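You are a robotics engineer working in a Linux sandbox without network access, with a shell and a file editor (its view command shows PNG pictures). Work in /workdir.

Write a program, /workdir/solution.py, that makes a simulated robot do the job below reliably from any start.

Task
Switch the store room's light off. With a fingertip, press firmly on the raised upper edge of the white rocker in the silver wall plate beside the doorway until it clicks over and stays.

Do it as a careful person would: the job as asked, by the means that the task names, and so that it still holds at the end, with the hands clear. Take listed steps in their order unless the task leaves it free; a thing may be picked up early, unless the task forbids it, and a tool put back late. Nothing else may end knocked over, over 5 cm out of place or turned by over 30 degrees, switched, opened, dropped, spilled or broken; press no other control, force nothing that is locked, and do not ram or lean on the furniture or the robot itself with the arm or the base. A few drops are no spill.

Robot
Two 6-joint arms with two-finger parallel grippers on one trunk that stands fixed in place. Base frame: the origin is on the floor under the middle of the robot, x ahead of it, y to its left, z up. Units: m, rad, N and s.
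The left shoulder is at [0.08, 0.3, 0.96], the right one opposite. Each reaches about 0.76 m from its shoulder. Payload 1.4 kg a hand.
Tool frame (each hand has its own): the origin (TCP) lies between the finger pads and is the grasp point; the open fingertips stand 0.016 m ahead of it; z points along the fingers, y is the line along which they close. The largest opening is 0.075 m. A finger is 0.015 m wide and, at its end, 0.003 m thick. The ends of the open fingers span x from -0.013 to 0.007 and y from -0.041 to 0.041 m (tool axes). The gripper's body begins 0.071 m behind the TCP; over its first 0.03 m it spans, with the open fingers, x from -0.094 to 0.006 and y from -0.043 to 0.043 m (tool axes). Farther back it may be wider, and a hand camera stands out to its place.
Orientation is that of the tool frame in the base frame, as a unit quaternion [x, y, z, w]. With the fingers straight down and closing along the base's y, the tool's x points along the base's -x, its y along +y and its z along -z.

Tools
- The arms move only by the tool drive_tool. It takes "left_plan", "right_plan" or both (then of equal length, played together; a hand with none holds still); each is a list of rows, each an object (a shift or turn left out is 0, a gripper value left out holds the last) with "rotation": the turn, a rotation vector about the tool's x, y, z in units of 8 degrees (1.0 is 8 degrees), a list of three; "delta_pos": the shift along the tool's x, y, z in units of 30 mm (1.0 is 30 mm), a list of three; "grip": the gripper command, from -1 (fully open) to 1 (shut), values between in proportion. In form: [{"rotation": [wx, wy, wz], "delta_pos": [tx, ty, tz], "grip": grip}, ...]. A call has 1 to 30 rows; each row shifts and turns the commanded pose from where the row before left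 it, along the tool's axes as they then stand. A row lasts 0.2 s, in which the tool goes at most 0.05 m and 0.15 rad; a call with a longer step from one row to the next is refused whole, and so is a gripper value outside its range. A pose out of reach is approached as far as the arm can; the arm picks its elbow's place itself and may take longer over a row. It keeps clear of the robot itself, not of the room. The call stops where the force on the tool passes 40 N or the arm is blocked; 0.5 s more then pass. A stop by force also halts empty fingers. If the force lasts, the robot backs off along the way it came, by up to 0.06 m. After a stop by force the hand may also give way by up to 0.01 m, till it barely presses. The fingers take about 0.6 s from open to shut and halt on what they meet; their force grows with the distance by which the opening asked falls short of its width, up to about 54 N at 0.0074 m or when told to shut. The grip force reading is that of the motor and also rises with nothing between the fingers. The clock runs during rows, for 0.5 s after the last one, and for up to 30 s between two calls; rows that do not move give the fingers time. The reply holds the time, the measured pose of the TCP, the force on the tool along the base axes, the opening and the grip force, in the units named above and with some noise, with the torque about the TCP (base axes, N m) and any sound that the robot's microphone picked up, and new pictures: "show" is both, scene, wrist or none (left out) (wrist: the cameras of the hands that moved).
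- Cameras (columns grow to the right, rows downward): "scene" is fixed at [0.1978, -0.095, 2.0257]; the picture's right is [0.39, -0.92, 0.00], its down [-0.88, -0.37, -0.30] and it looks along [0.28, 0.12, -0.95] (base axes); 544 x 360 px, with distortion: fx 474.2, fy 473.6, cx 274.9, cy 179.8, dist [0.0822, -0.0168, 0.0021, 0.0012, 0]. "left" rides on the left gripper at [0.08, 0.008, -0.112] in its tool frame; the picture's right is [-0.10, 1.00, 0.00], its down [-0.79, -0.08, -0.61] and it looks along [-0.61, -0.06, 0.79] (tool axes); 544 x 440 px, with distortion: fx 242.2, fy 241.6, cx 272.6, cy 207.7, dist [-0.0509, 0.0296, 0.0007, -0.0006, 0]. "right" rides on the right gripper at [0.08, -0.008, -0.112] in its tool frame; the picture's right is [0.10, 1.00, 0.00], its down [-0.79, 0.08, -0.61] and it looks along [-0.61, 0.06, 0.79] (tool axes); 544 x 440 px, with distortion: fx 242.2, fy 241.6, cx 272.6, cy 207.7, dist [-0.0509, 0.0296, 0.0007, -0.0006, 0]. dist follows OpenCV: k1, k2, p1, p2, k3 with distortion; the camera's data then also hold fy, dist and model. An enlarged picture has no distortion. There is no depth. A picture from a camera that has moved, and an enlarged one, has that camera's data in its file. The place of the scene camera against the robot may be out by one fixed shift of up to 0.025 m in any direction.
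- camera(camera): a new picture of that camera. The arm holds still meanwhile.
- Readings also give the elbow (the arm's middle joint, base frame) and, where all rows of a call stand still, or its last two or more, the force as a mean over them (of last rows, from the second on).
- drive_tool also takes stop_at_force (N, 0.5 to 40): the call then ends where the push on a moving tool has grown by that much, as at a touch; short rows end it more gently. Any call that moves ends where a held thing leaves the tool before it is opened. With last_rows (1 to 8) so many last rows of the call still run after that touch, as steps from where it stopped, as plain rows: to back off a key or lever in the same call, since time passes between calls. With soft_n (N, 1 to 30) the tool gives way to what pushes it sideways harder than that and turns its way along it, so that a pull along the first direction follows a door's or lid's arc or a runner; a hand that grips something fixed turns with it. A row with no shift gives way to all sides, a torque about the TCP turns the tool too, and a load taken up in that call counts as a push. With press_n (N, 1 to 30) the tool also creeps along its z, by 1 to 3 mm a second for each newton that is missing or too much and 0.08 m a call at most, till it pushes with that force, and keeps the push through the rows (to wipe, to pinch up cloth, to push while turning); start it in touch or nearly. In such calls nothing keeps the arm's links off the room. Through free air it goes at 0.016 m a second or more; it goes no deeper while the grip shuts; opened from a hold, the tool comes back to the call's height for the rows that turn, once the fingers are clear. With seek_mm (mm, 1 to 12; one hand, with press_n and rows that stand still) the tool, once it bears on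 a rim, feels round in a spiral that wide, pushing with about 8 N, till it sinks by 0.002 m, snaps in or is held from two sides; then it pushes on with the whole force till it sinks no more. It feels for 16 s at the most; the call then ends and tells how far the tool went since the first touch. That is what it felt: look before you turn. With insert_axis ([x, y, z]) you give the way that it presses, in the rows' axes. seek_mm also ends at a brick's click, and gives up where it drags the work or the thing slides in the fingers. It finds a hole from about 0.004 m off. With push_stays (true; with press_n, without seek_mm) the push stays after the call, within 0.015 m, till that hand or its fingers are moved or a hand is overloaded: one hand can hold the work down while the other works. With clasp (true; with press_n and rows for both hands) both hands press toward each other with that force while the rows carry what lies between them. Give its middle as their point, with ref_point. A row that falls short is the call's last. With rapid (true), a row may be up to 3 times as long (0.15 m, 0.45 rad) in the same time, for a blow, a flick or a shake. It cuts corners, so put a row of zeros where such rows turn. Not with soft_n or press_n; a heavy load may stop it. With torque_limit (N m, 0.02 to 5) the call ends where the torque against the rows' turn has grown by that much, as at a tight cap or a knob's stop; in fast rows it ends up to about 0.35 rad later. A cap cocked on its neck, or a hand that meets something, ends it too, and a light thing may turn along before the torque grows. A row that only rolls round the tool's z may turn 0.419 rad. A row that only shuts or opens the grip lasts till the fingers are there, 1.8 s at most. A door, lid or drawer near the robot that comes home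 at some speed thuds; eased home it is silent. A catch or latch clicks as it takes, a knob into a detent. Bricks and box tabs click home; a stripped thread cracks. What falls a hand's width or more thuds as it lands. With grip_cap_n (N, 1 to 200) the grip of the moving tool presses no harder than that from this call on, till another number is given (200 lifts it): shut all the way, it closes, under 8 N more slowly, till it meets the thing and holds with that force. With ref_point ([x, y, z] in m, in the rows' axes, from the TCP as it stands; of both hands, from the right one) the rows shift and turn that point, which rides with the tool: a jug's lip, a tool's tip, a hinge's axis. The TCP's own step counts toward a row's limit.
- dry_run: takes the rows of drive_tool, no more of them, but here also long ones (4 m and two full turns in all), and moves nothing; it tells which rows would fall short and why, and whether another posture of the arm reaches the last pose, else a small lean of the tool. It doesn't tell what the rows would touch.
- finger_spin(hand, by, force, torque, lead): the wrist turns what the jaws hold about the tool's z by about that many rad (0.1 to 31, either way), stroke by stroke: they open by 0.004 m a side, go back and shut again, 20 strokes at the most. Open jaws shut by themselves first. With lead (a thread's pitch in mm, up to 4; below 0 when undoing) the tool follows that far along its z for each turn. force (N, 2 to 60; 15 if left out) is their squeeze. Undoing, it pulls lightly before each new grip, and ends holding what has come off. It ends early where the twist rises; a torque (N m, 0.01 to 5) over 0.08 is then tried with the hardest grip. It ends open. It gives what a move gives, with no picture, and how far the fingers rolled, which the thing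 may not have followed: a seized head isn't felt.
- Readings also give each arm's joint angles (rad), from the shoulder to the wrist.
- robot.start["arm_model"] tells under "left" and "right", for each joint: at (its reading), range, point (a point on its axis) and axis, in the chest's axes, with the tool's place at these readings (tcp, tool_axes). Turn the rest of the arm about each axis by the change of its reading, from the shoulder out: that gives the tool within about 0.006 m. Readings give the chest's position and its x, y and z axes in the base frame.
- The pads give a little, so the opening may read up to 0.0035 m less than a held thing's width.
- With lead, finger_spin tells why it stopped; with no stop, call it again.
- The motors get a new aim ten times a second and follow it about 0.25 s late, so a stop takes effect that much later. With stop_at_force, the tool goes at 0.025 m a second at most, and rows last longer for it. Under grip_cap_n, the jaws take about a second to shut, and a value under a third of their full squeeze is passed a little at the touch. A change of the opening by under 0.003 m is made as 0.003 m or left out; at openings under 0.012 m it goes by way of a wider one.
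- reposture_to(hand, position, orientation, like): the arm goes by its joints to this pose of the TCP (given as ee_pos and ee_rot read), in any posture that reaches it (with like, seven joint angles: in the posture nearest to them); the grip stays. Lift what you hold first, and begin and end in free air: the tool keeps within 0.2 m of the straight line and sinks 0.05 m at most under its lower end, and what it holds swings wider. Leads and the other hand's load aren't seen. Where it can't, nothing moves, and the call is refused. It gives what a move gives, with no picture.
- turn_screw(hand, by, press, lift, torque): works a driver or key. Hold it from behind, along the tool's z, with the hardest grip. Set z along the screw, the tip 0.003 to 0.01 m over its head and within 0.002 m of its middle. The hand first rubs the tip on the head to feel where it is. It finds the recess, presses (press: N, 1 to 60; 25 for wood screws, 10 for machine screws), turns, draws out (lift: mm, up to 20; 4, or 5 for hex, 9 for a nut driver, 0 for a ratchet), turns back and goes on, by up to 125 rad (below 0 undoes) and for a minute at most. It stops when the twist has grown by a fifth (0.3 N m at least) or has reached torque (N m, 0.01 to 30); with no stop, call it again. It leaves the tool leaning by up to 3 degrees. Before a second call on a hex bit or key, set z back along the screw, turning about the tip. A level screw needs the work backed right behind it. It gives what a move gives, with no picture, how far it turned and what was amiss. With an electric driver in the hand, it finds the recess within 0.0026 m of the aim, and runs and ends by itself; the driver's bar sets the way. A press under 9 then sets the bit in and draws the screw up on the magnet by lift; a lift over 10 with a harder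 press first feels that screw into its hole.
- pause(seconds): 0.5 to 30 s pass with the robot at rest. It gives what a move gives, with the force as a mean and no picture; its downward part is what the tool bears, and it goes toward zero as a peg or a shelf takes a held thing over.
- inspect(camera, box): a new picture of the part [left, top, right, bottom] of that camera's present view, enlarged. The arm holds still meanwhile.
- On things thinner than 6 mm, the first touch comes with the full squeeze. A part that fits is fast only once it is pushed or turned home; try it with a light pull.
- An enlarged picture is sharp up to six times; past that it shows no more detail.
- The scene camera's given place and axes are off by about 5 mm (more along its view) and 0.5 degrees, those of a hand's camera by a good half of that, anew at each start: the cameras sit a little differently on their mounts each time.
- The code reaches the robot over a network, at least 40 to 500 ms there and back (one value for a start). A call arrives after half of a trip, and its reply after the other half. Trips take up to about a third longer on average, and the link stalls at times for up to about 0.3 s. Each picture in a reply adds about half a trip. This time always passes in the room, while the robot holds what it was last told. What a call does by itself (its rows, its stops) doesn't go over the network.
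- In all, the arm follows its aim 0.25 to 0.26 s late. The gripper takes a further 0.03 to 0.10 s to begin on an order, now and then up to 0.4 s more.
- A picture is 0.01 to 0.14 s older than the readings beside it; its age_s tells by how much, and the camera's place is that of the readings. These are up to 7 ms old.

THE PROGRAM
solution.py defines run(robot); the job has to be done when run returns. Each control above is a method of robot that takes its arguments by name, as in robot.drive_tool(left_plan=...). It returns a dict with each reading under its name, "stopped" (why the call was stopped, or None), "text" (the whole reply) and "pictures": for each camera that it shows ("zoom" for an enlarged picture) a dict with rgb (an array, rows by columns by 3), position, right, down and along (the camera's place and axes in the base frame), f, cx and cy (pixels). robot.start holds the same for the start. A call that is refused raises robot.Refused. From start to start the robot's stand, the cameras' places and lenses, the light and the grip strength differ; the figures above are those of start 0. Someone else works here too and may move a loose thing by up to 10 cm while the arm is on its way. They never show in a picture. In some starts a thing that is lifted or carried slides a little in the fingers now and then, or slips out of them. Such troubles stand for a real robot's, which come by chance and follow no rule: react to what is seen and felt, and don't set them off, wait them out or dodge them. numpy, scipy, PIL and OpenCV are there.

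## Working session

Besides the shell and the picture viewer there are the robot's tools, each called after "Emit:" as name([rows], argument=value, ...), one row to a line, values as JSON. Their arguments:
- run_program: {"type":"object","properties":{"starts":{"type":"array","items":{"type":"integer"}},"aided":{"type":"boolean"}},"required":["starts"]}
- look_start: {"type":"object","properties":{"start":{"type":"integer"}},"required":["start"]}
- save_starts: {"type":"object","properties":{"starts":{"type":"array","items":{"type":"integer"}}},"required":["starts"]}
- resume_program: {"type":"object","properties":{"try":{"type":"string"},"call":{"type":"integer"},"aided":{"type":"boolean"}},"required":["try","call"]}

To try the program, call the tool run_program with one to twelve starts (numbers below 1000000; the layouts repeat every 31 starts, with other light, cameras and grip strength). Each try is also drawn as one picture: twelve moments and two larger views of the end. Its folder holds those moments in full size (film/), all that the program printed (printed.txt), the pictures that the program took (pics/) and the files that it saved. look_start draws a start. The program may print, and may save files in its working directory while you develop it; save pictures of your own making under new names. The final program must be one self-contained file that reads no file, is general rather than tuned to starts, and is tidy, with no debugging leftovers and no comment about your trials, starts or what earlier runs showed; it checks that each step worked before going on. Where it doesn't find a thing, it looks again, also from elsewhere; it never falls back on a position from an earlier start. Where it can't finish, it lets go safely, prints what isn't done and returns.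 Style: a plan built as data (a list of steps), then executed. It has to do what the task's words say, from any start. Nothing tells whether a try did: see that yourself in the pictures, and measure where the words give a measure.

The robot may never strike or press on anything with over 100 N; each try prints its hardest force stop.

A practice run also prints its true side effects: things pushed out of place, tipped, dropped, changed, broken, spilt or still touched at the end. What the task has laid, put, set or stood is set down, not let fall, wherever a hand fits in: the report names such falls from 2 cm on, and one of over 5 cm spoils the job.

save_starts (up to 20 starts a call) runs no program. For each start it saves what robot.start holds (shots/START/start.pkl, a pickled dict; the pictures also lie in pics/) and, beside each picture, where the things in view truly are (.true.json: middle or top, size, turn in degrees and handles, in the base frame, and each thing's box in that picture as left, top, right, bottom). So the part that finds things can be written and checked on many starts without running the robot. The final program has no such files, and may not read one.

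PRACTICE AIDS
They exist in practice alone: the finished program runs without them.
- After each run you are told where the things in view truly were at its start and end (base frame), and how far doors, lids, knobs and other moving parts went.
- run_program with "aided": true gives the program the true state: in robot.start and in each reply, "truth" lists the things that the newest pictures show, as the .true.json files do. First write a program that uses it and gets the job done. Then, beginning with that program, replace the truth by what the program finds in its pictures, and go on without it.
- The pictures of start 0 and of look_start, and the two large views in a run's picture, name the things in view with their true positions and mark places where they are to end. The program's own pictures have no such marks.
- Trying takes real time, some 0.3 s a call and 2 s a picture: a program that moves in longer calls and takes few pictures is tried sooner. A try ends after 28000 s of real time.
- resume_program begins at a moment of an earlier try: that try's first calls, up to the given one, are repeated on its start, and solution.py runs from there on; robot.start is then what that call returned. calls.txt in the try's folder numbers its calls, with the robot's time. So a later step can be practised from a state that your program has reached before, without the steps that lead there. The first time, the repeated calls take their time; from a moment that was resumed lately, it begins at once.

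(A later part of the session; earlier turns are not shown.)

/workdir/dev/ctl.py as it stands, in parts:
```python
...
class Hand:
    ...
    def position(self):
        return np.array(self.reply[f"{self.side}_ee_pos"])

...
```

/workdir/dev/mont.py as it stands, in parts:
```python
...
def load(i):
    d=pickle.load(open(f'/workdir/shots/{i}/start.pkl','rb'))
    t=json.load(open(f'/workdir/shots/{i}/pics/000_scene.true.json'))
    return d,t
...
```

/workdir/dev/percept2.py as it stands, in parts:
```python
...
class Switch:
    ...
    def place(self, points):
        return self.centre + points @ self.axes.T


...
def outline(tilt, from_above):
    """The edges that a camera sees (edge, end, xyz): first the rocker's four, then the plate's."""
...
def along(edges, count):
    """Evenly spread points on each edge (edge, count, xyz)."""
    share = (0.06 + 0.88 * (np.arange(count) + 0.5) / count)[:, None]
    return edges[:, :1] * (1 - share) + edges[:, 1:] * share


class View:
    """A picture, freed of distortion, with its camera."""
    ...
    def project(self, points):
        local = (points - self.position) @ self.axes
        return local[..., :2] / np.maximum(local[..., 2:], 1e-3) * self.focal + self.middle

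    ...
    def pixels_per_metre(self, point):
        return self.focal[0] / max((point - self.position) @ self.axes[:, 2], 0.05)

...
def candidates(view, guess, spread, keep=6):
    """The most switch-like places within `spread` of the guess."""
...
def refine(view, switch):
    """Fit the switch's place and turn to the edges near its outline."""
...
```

View /workdir/dev/005_start1.png

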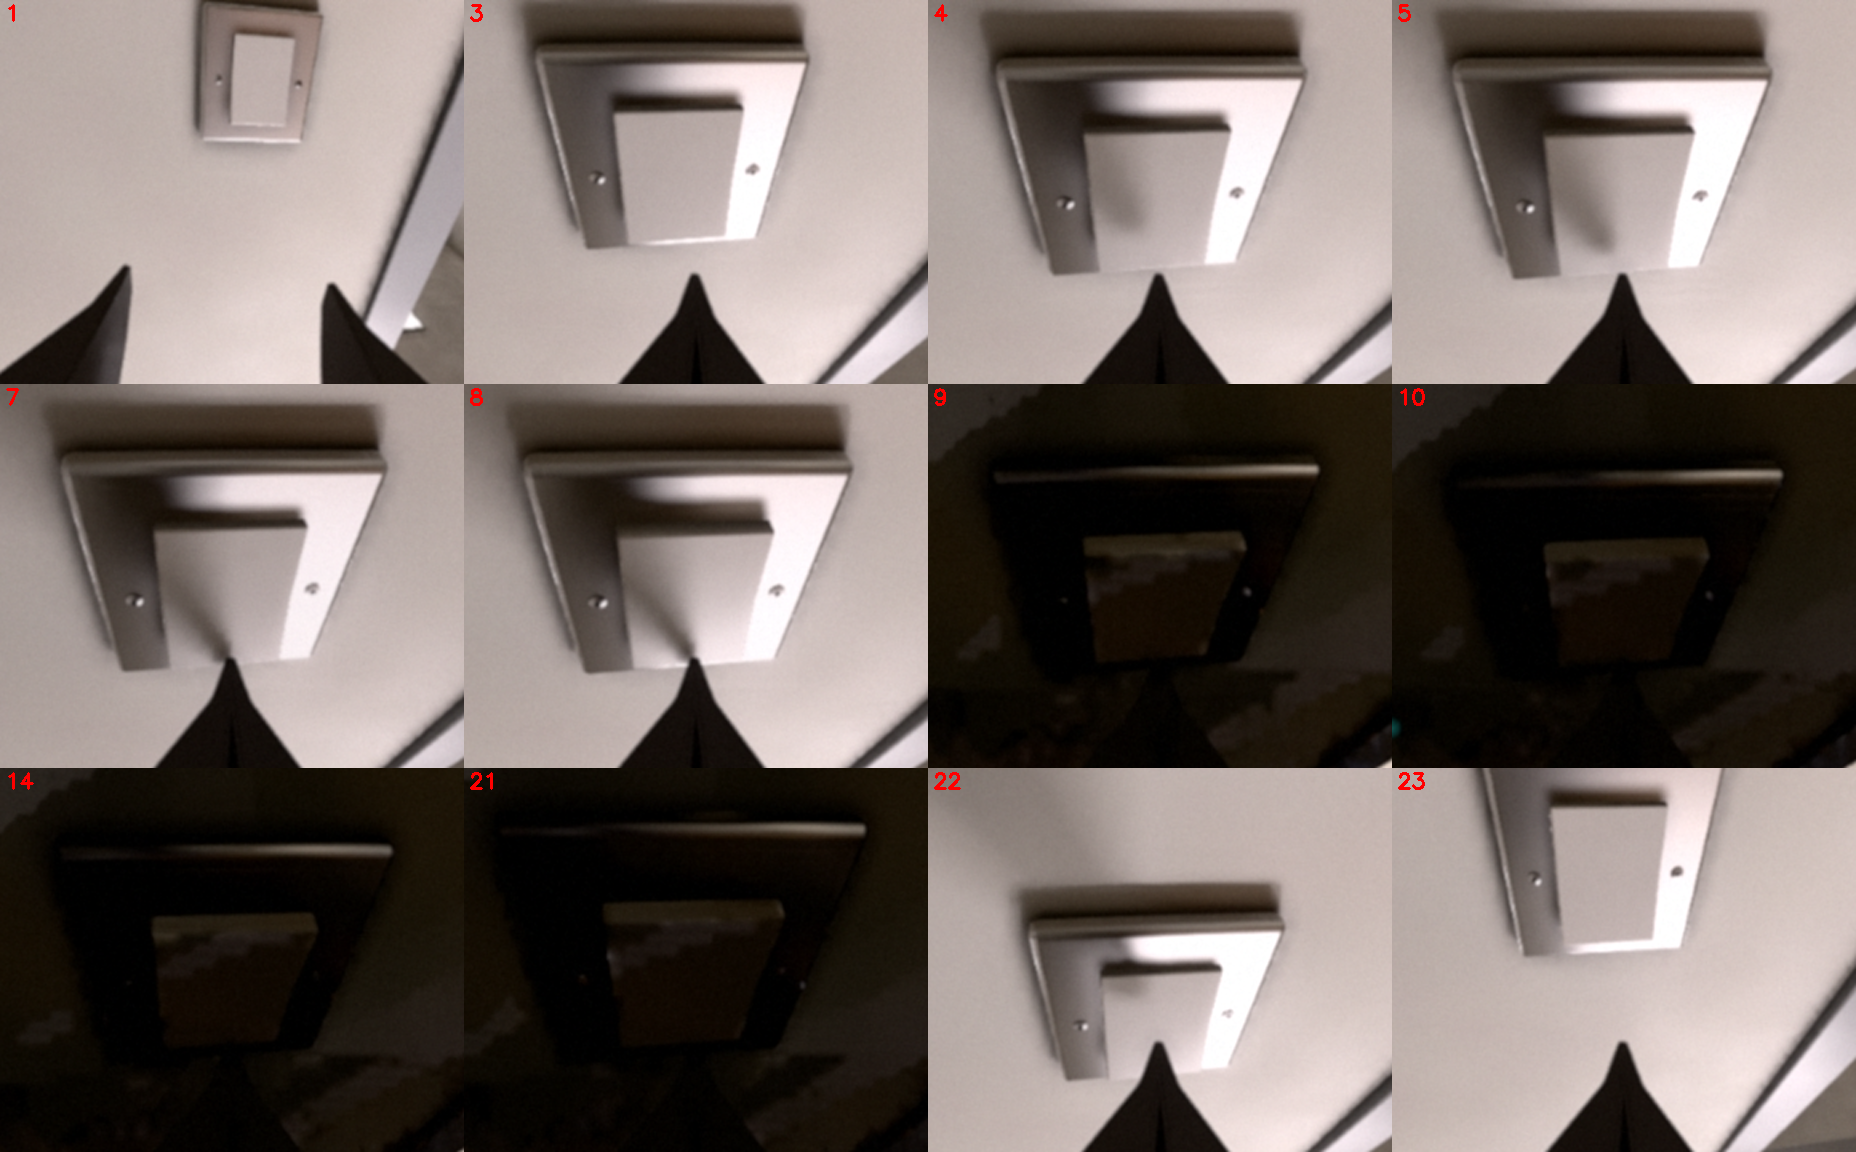

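View /workdir/dev/005_start0.png

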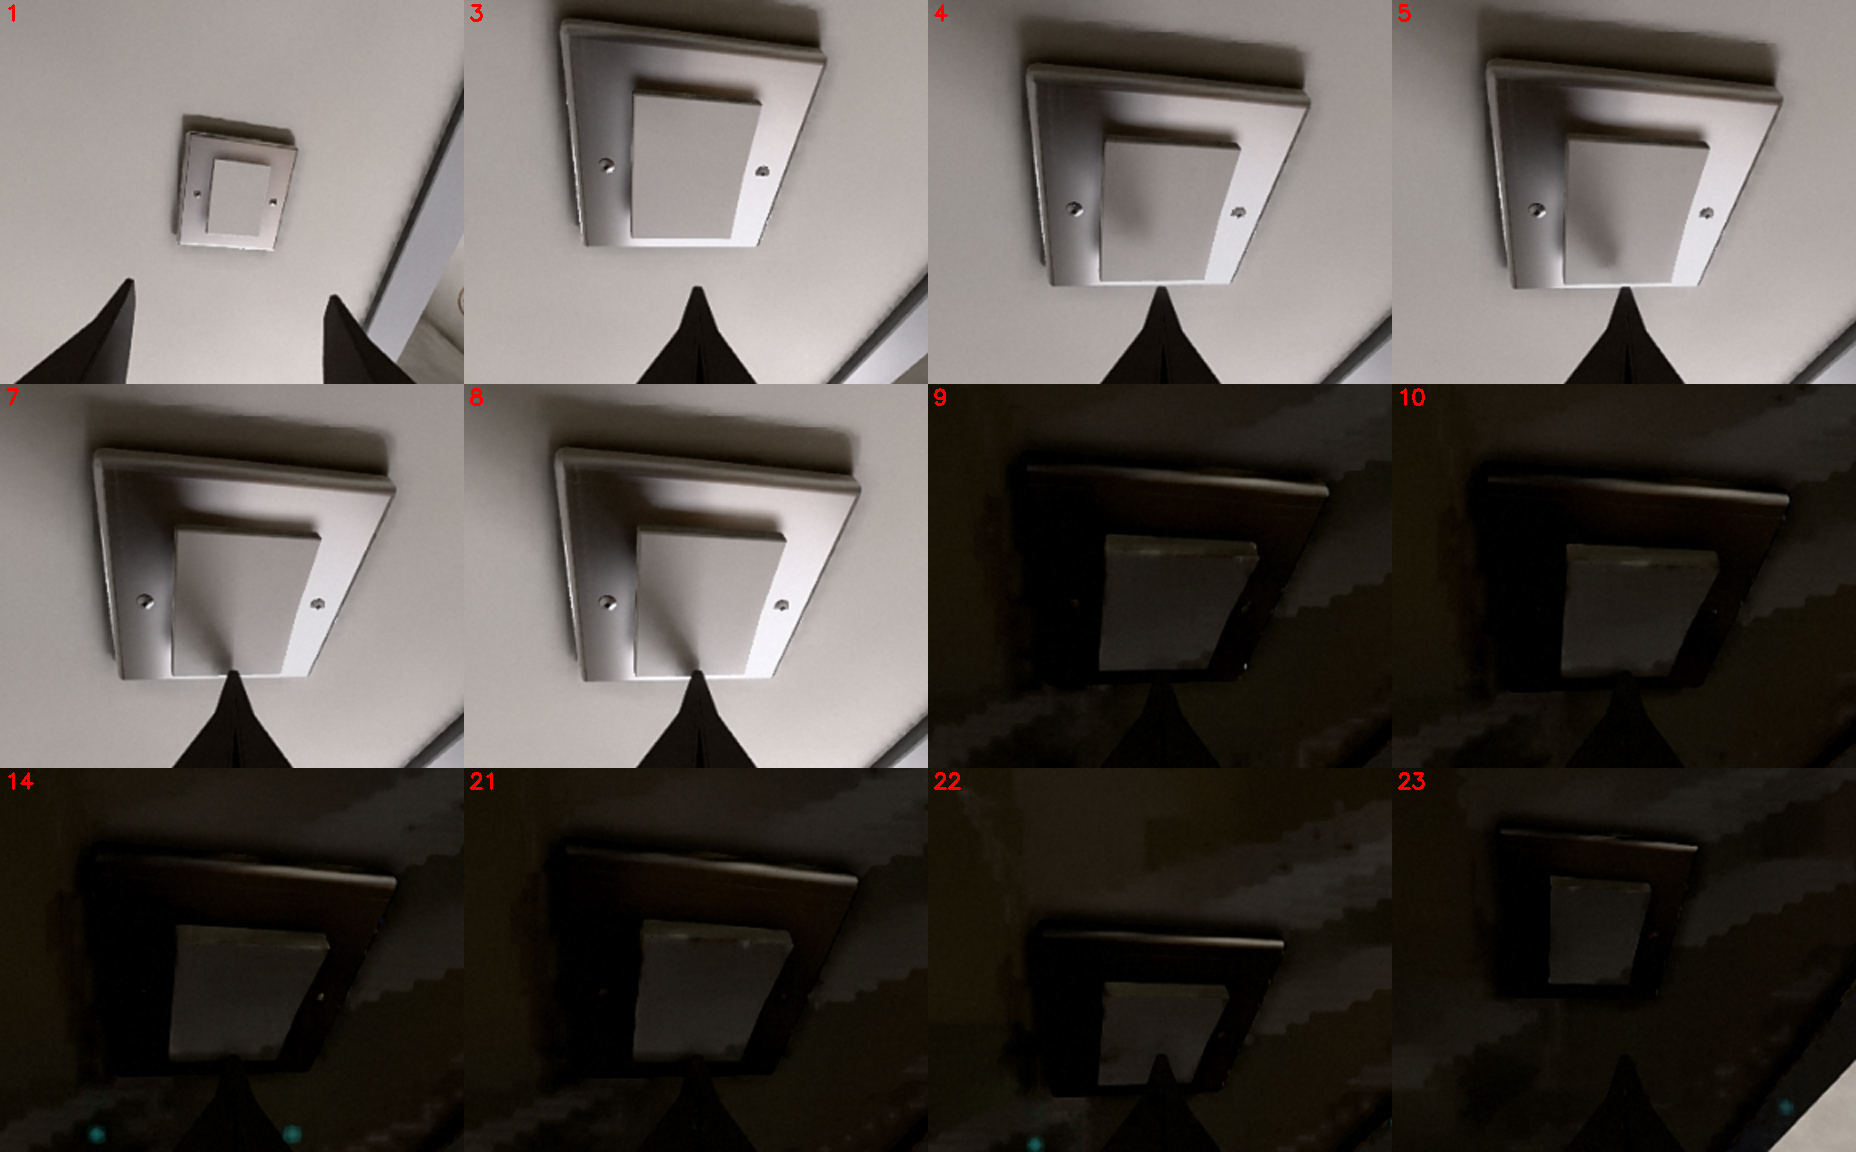

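View /workdir/runs/005_start2/pics/001_right.png

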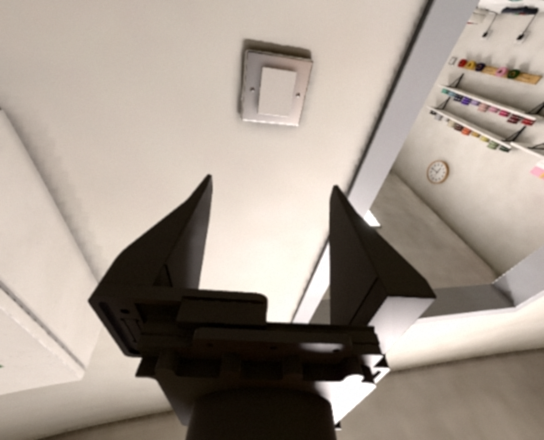

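```bash
cd /workdir; cat > dev/t4.py <<'E'
import sys,pickle; sys.path.insert(0,'dev')
import percept2 as P
from percept2 import *
np.set_printoptions(precision=4,suppress=True,linewidth=180)
def draw(v,s,size=450,half=0.06):
    c=v.project(s.centre);h=half*v.pixels_per_metre(s.centre);k=size/2/h
    M=np.array([[k,0,size/2-k*c[0]],[0,k,size/2-k*c[1]]])
    im=cv2.cvtColor(np.clip(cv2.warpAffine(v.grey,M,(size,size),flags=cv2.INTER_CUBIC),0,255).astype(np.uint8),cv2.COLOR_GRAY2BGR)
    for p in v.project(s.place(along(outline(s.tilt,v.position[2]>s.centre[2]+.1),8))).reshape(-1,2):
        q=M@np.r_[p,1];cv2.circle(im,(int(round(q[0])),int(round(q[1]))),1,(0,0,255),-1)
    return im
if __name__=='__main__':
  ims=[]
  for run,c in (('005_start0',[.586,-.098,1.309]),('005_start1',[.67,-.05,1.273])):
    L=pickle.load(open(f'runs/{run}/log.pkl','rb'))
    for i in range(2,9):
        v=View(L[i][2]['pictures']['right']);g=Switch(np.array(c),np.eye(3))
        fits=[refine(v,Switch(k,g.axes)) for k in candidates(v,g,0.03)+[g.centre]]
        fits.sort(key=lambda f:-f.match);s=fits[0]
        print(run,i,s.centre,np.degrees(Rotation.from_matrix(s.axes).as_rotvec()).round(1),[(round(f.match,2),int(1000*np.linalg.norm(f.centre-c))) for f in fits])
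        if i in(2,3,5,7): ims.append(draw(v,s))
  cv2.imwrite('dev/b.png',np.vstack([np.hstack(ims[r:r+4]) for r in range(0,len(ims),4)]))
  for run in ('005_start0','005_start1'):
    L=pickle.load(open(f'runs/{run}/log.pkl','rb'))
    print([(i,c,round(float(p['rgb'].mean()),1)) for i,(n,k,r) in enumerate(L) for c,p in r['pictures'].items() if i in(0,8,9,22,23)])
E
python dev/t4.py
```

```text
005_start0 2 [ 0.5878 -0.0981  1.3103] [ 3.6 -1.5  1. ] [(0.92, 2), (0.92, 1), (0.91, 2), (0.91, 2), (0.81, 5), (0.81, 5), (0.59, 7)]
005_start0 3 [ 0.5872 -0.0979  1.3096] [ 3.9 -1.2  0.7] [(0.92, 1), (0.92, 1), (0.89, 0), (0.76, 5), (0.74, 5), (0.61, 7), (0.59, 7)]
005_start0 4 [ 0.5848 -0.0992  1.3082] [ 3.2 -0.3  0.9] [(0.83, 1), (0.82, 1), (0.8, 1), (0.71, 3), (0.71, 6), (0.69, 6), (0.46, 32)]
005_start0 5 [ 0.5851 -0.0991  1.3082] [ 4.  -0.7  0.2] [(0.77, 1), (0.74, 1), (0.73, 2), (0.69, 3), (0.69, 6), (0.68, 7), (0.67, 3)]
005_start0 6 [ 0.5837 -0.0996  1.3074] [ 4.4 -0.7 -0.9] [(0.75, 3), (0.74, 2), (0.73, 2), (0.73, 3), (0.7, 3), (0.66, 7), (0.61, 9)]
005_start0 7 [ 0.5861 -0.0988  1.3092] [ 4.2 -1.6  0.6] [(0.79, 0), (0.74, 1), (0.73, 2), (0.66, 3), (0.64, 7), (0.44, 20), (0.24, 23)]
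005_start0 8 [ 0.5836 -0.1     1.3077] [ 4.2 -1.2 -0.1] [(0.7, 3), (0.7, 3), (0.69, 3), (0.69, 3), (0.66, 9), (0.65, 9), (0.43, 20)]
005_start1 2 [ 0.6729 -0.0473  1.2696] [-2.2  3.5  0.1] [(0.89, 5), (0.89, 5), (0.89, 5), (0.78, 9), (0.73, 4), (0.71, 4), (0.65, 12)]
005_start1 3 [ 0.6705 -0.0488  1.2723] [-2.2  4.   0.7] [(0.86, 1), (0.86, 1), (0.77, 5), (0.76, 4), (0.76, 6), (0.76, 1), (0.75, 1)]
005_start1 4 [ 0.6695 -0.0492  1.2737] [-2.   2.6  0.4] [(0.81, 1), (0.8, 1), (0.8, 1), (0.8, 1), (0.7, 4), (0.69, 4), (0.69, 4)]
005_start1 5 [ 0.6696 -0.0496  1.2742] [-1.8  2.4  0.6] [(0.76, 1), (0.76, 1), (0.75, 1), (0.75, 1), (0.64, 3), (0.64, 3), (0.56, 4)]
005_start1 6 [ 0.6694 -0.0492  1.2744] [-2.3  2.8  0.7] [(0.72, 1), (0.72, 1), (0.71, 1), (0.71, 1), (0.71, 1), (0.65, 3), (0.64, 3)]
005_start1 7 [ 0.6692 -0.0493  1.2743] [-2.1  3.1  1.1] [(0.71, 1), (0.71, 1), (0.66, 1), (0.58, 3), (0.58, 3), (0.57, 3), (0.57, 3)]
005_start1 8 [ 0.6693 -0.0493  1.2749] [-2.6  5.2  0.8] [(0.71, 2), (0.71, 2), (0.71, 2), (0.61, 2), (0.53, 9), (0.52, 9), (0.36, 26)]
[(0, 'scene', 133.9), (0, 'right', 101.4), (0, 'left', 113.8), (8, 'right', 123.9), (9, 'right', 21.4), (22, 'scene', 44.9), (22, 'right', 24.6), (23, 'scene', 55.1), (23, 'right', 27.0)]
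[(0, 'scene', 138.0), (0, 'right', 100.3), (0, 'left', 109.7), (8, 'right', 122.4), (9, 'right', 23.9), (22, 'scene', 138.6), (22, 'right', 132.2), (23, 'scene', 139.1), (23, 'right', 132.7)]
```

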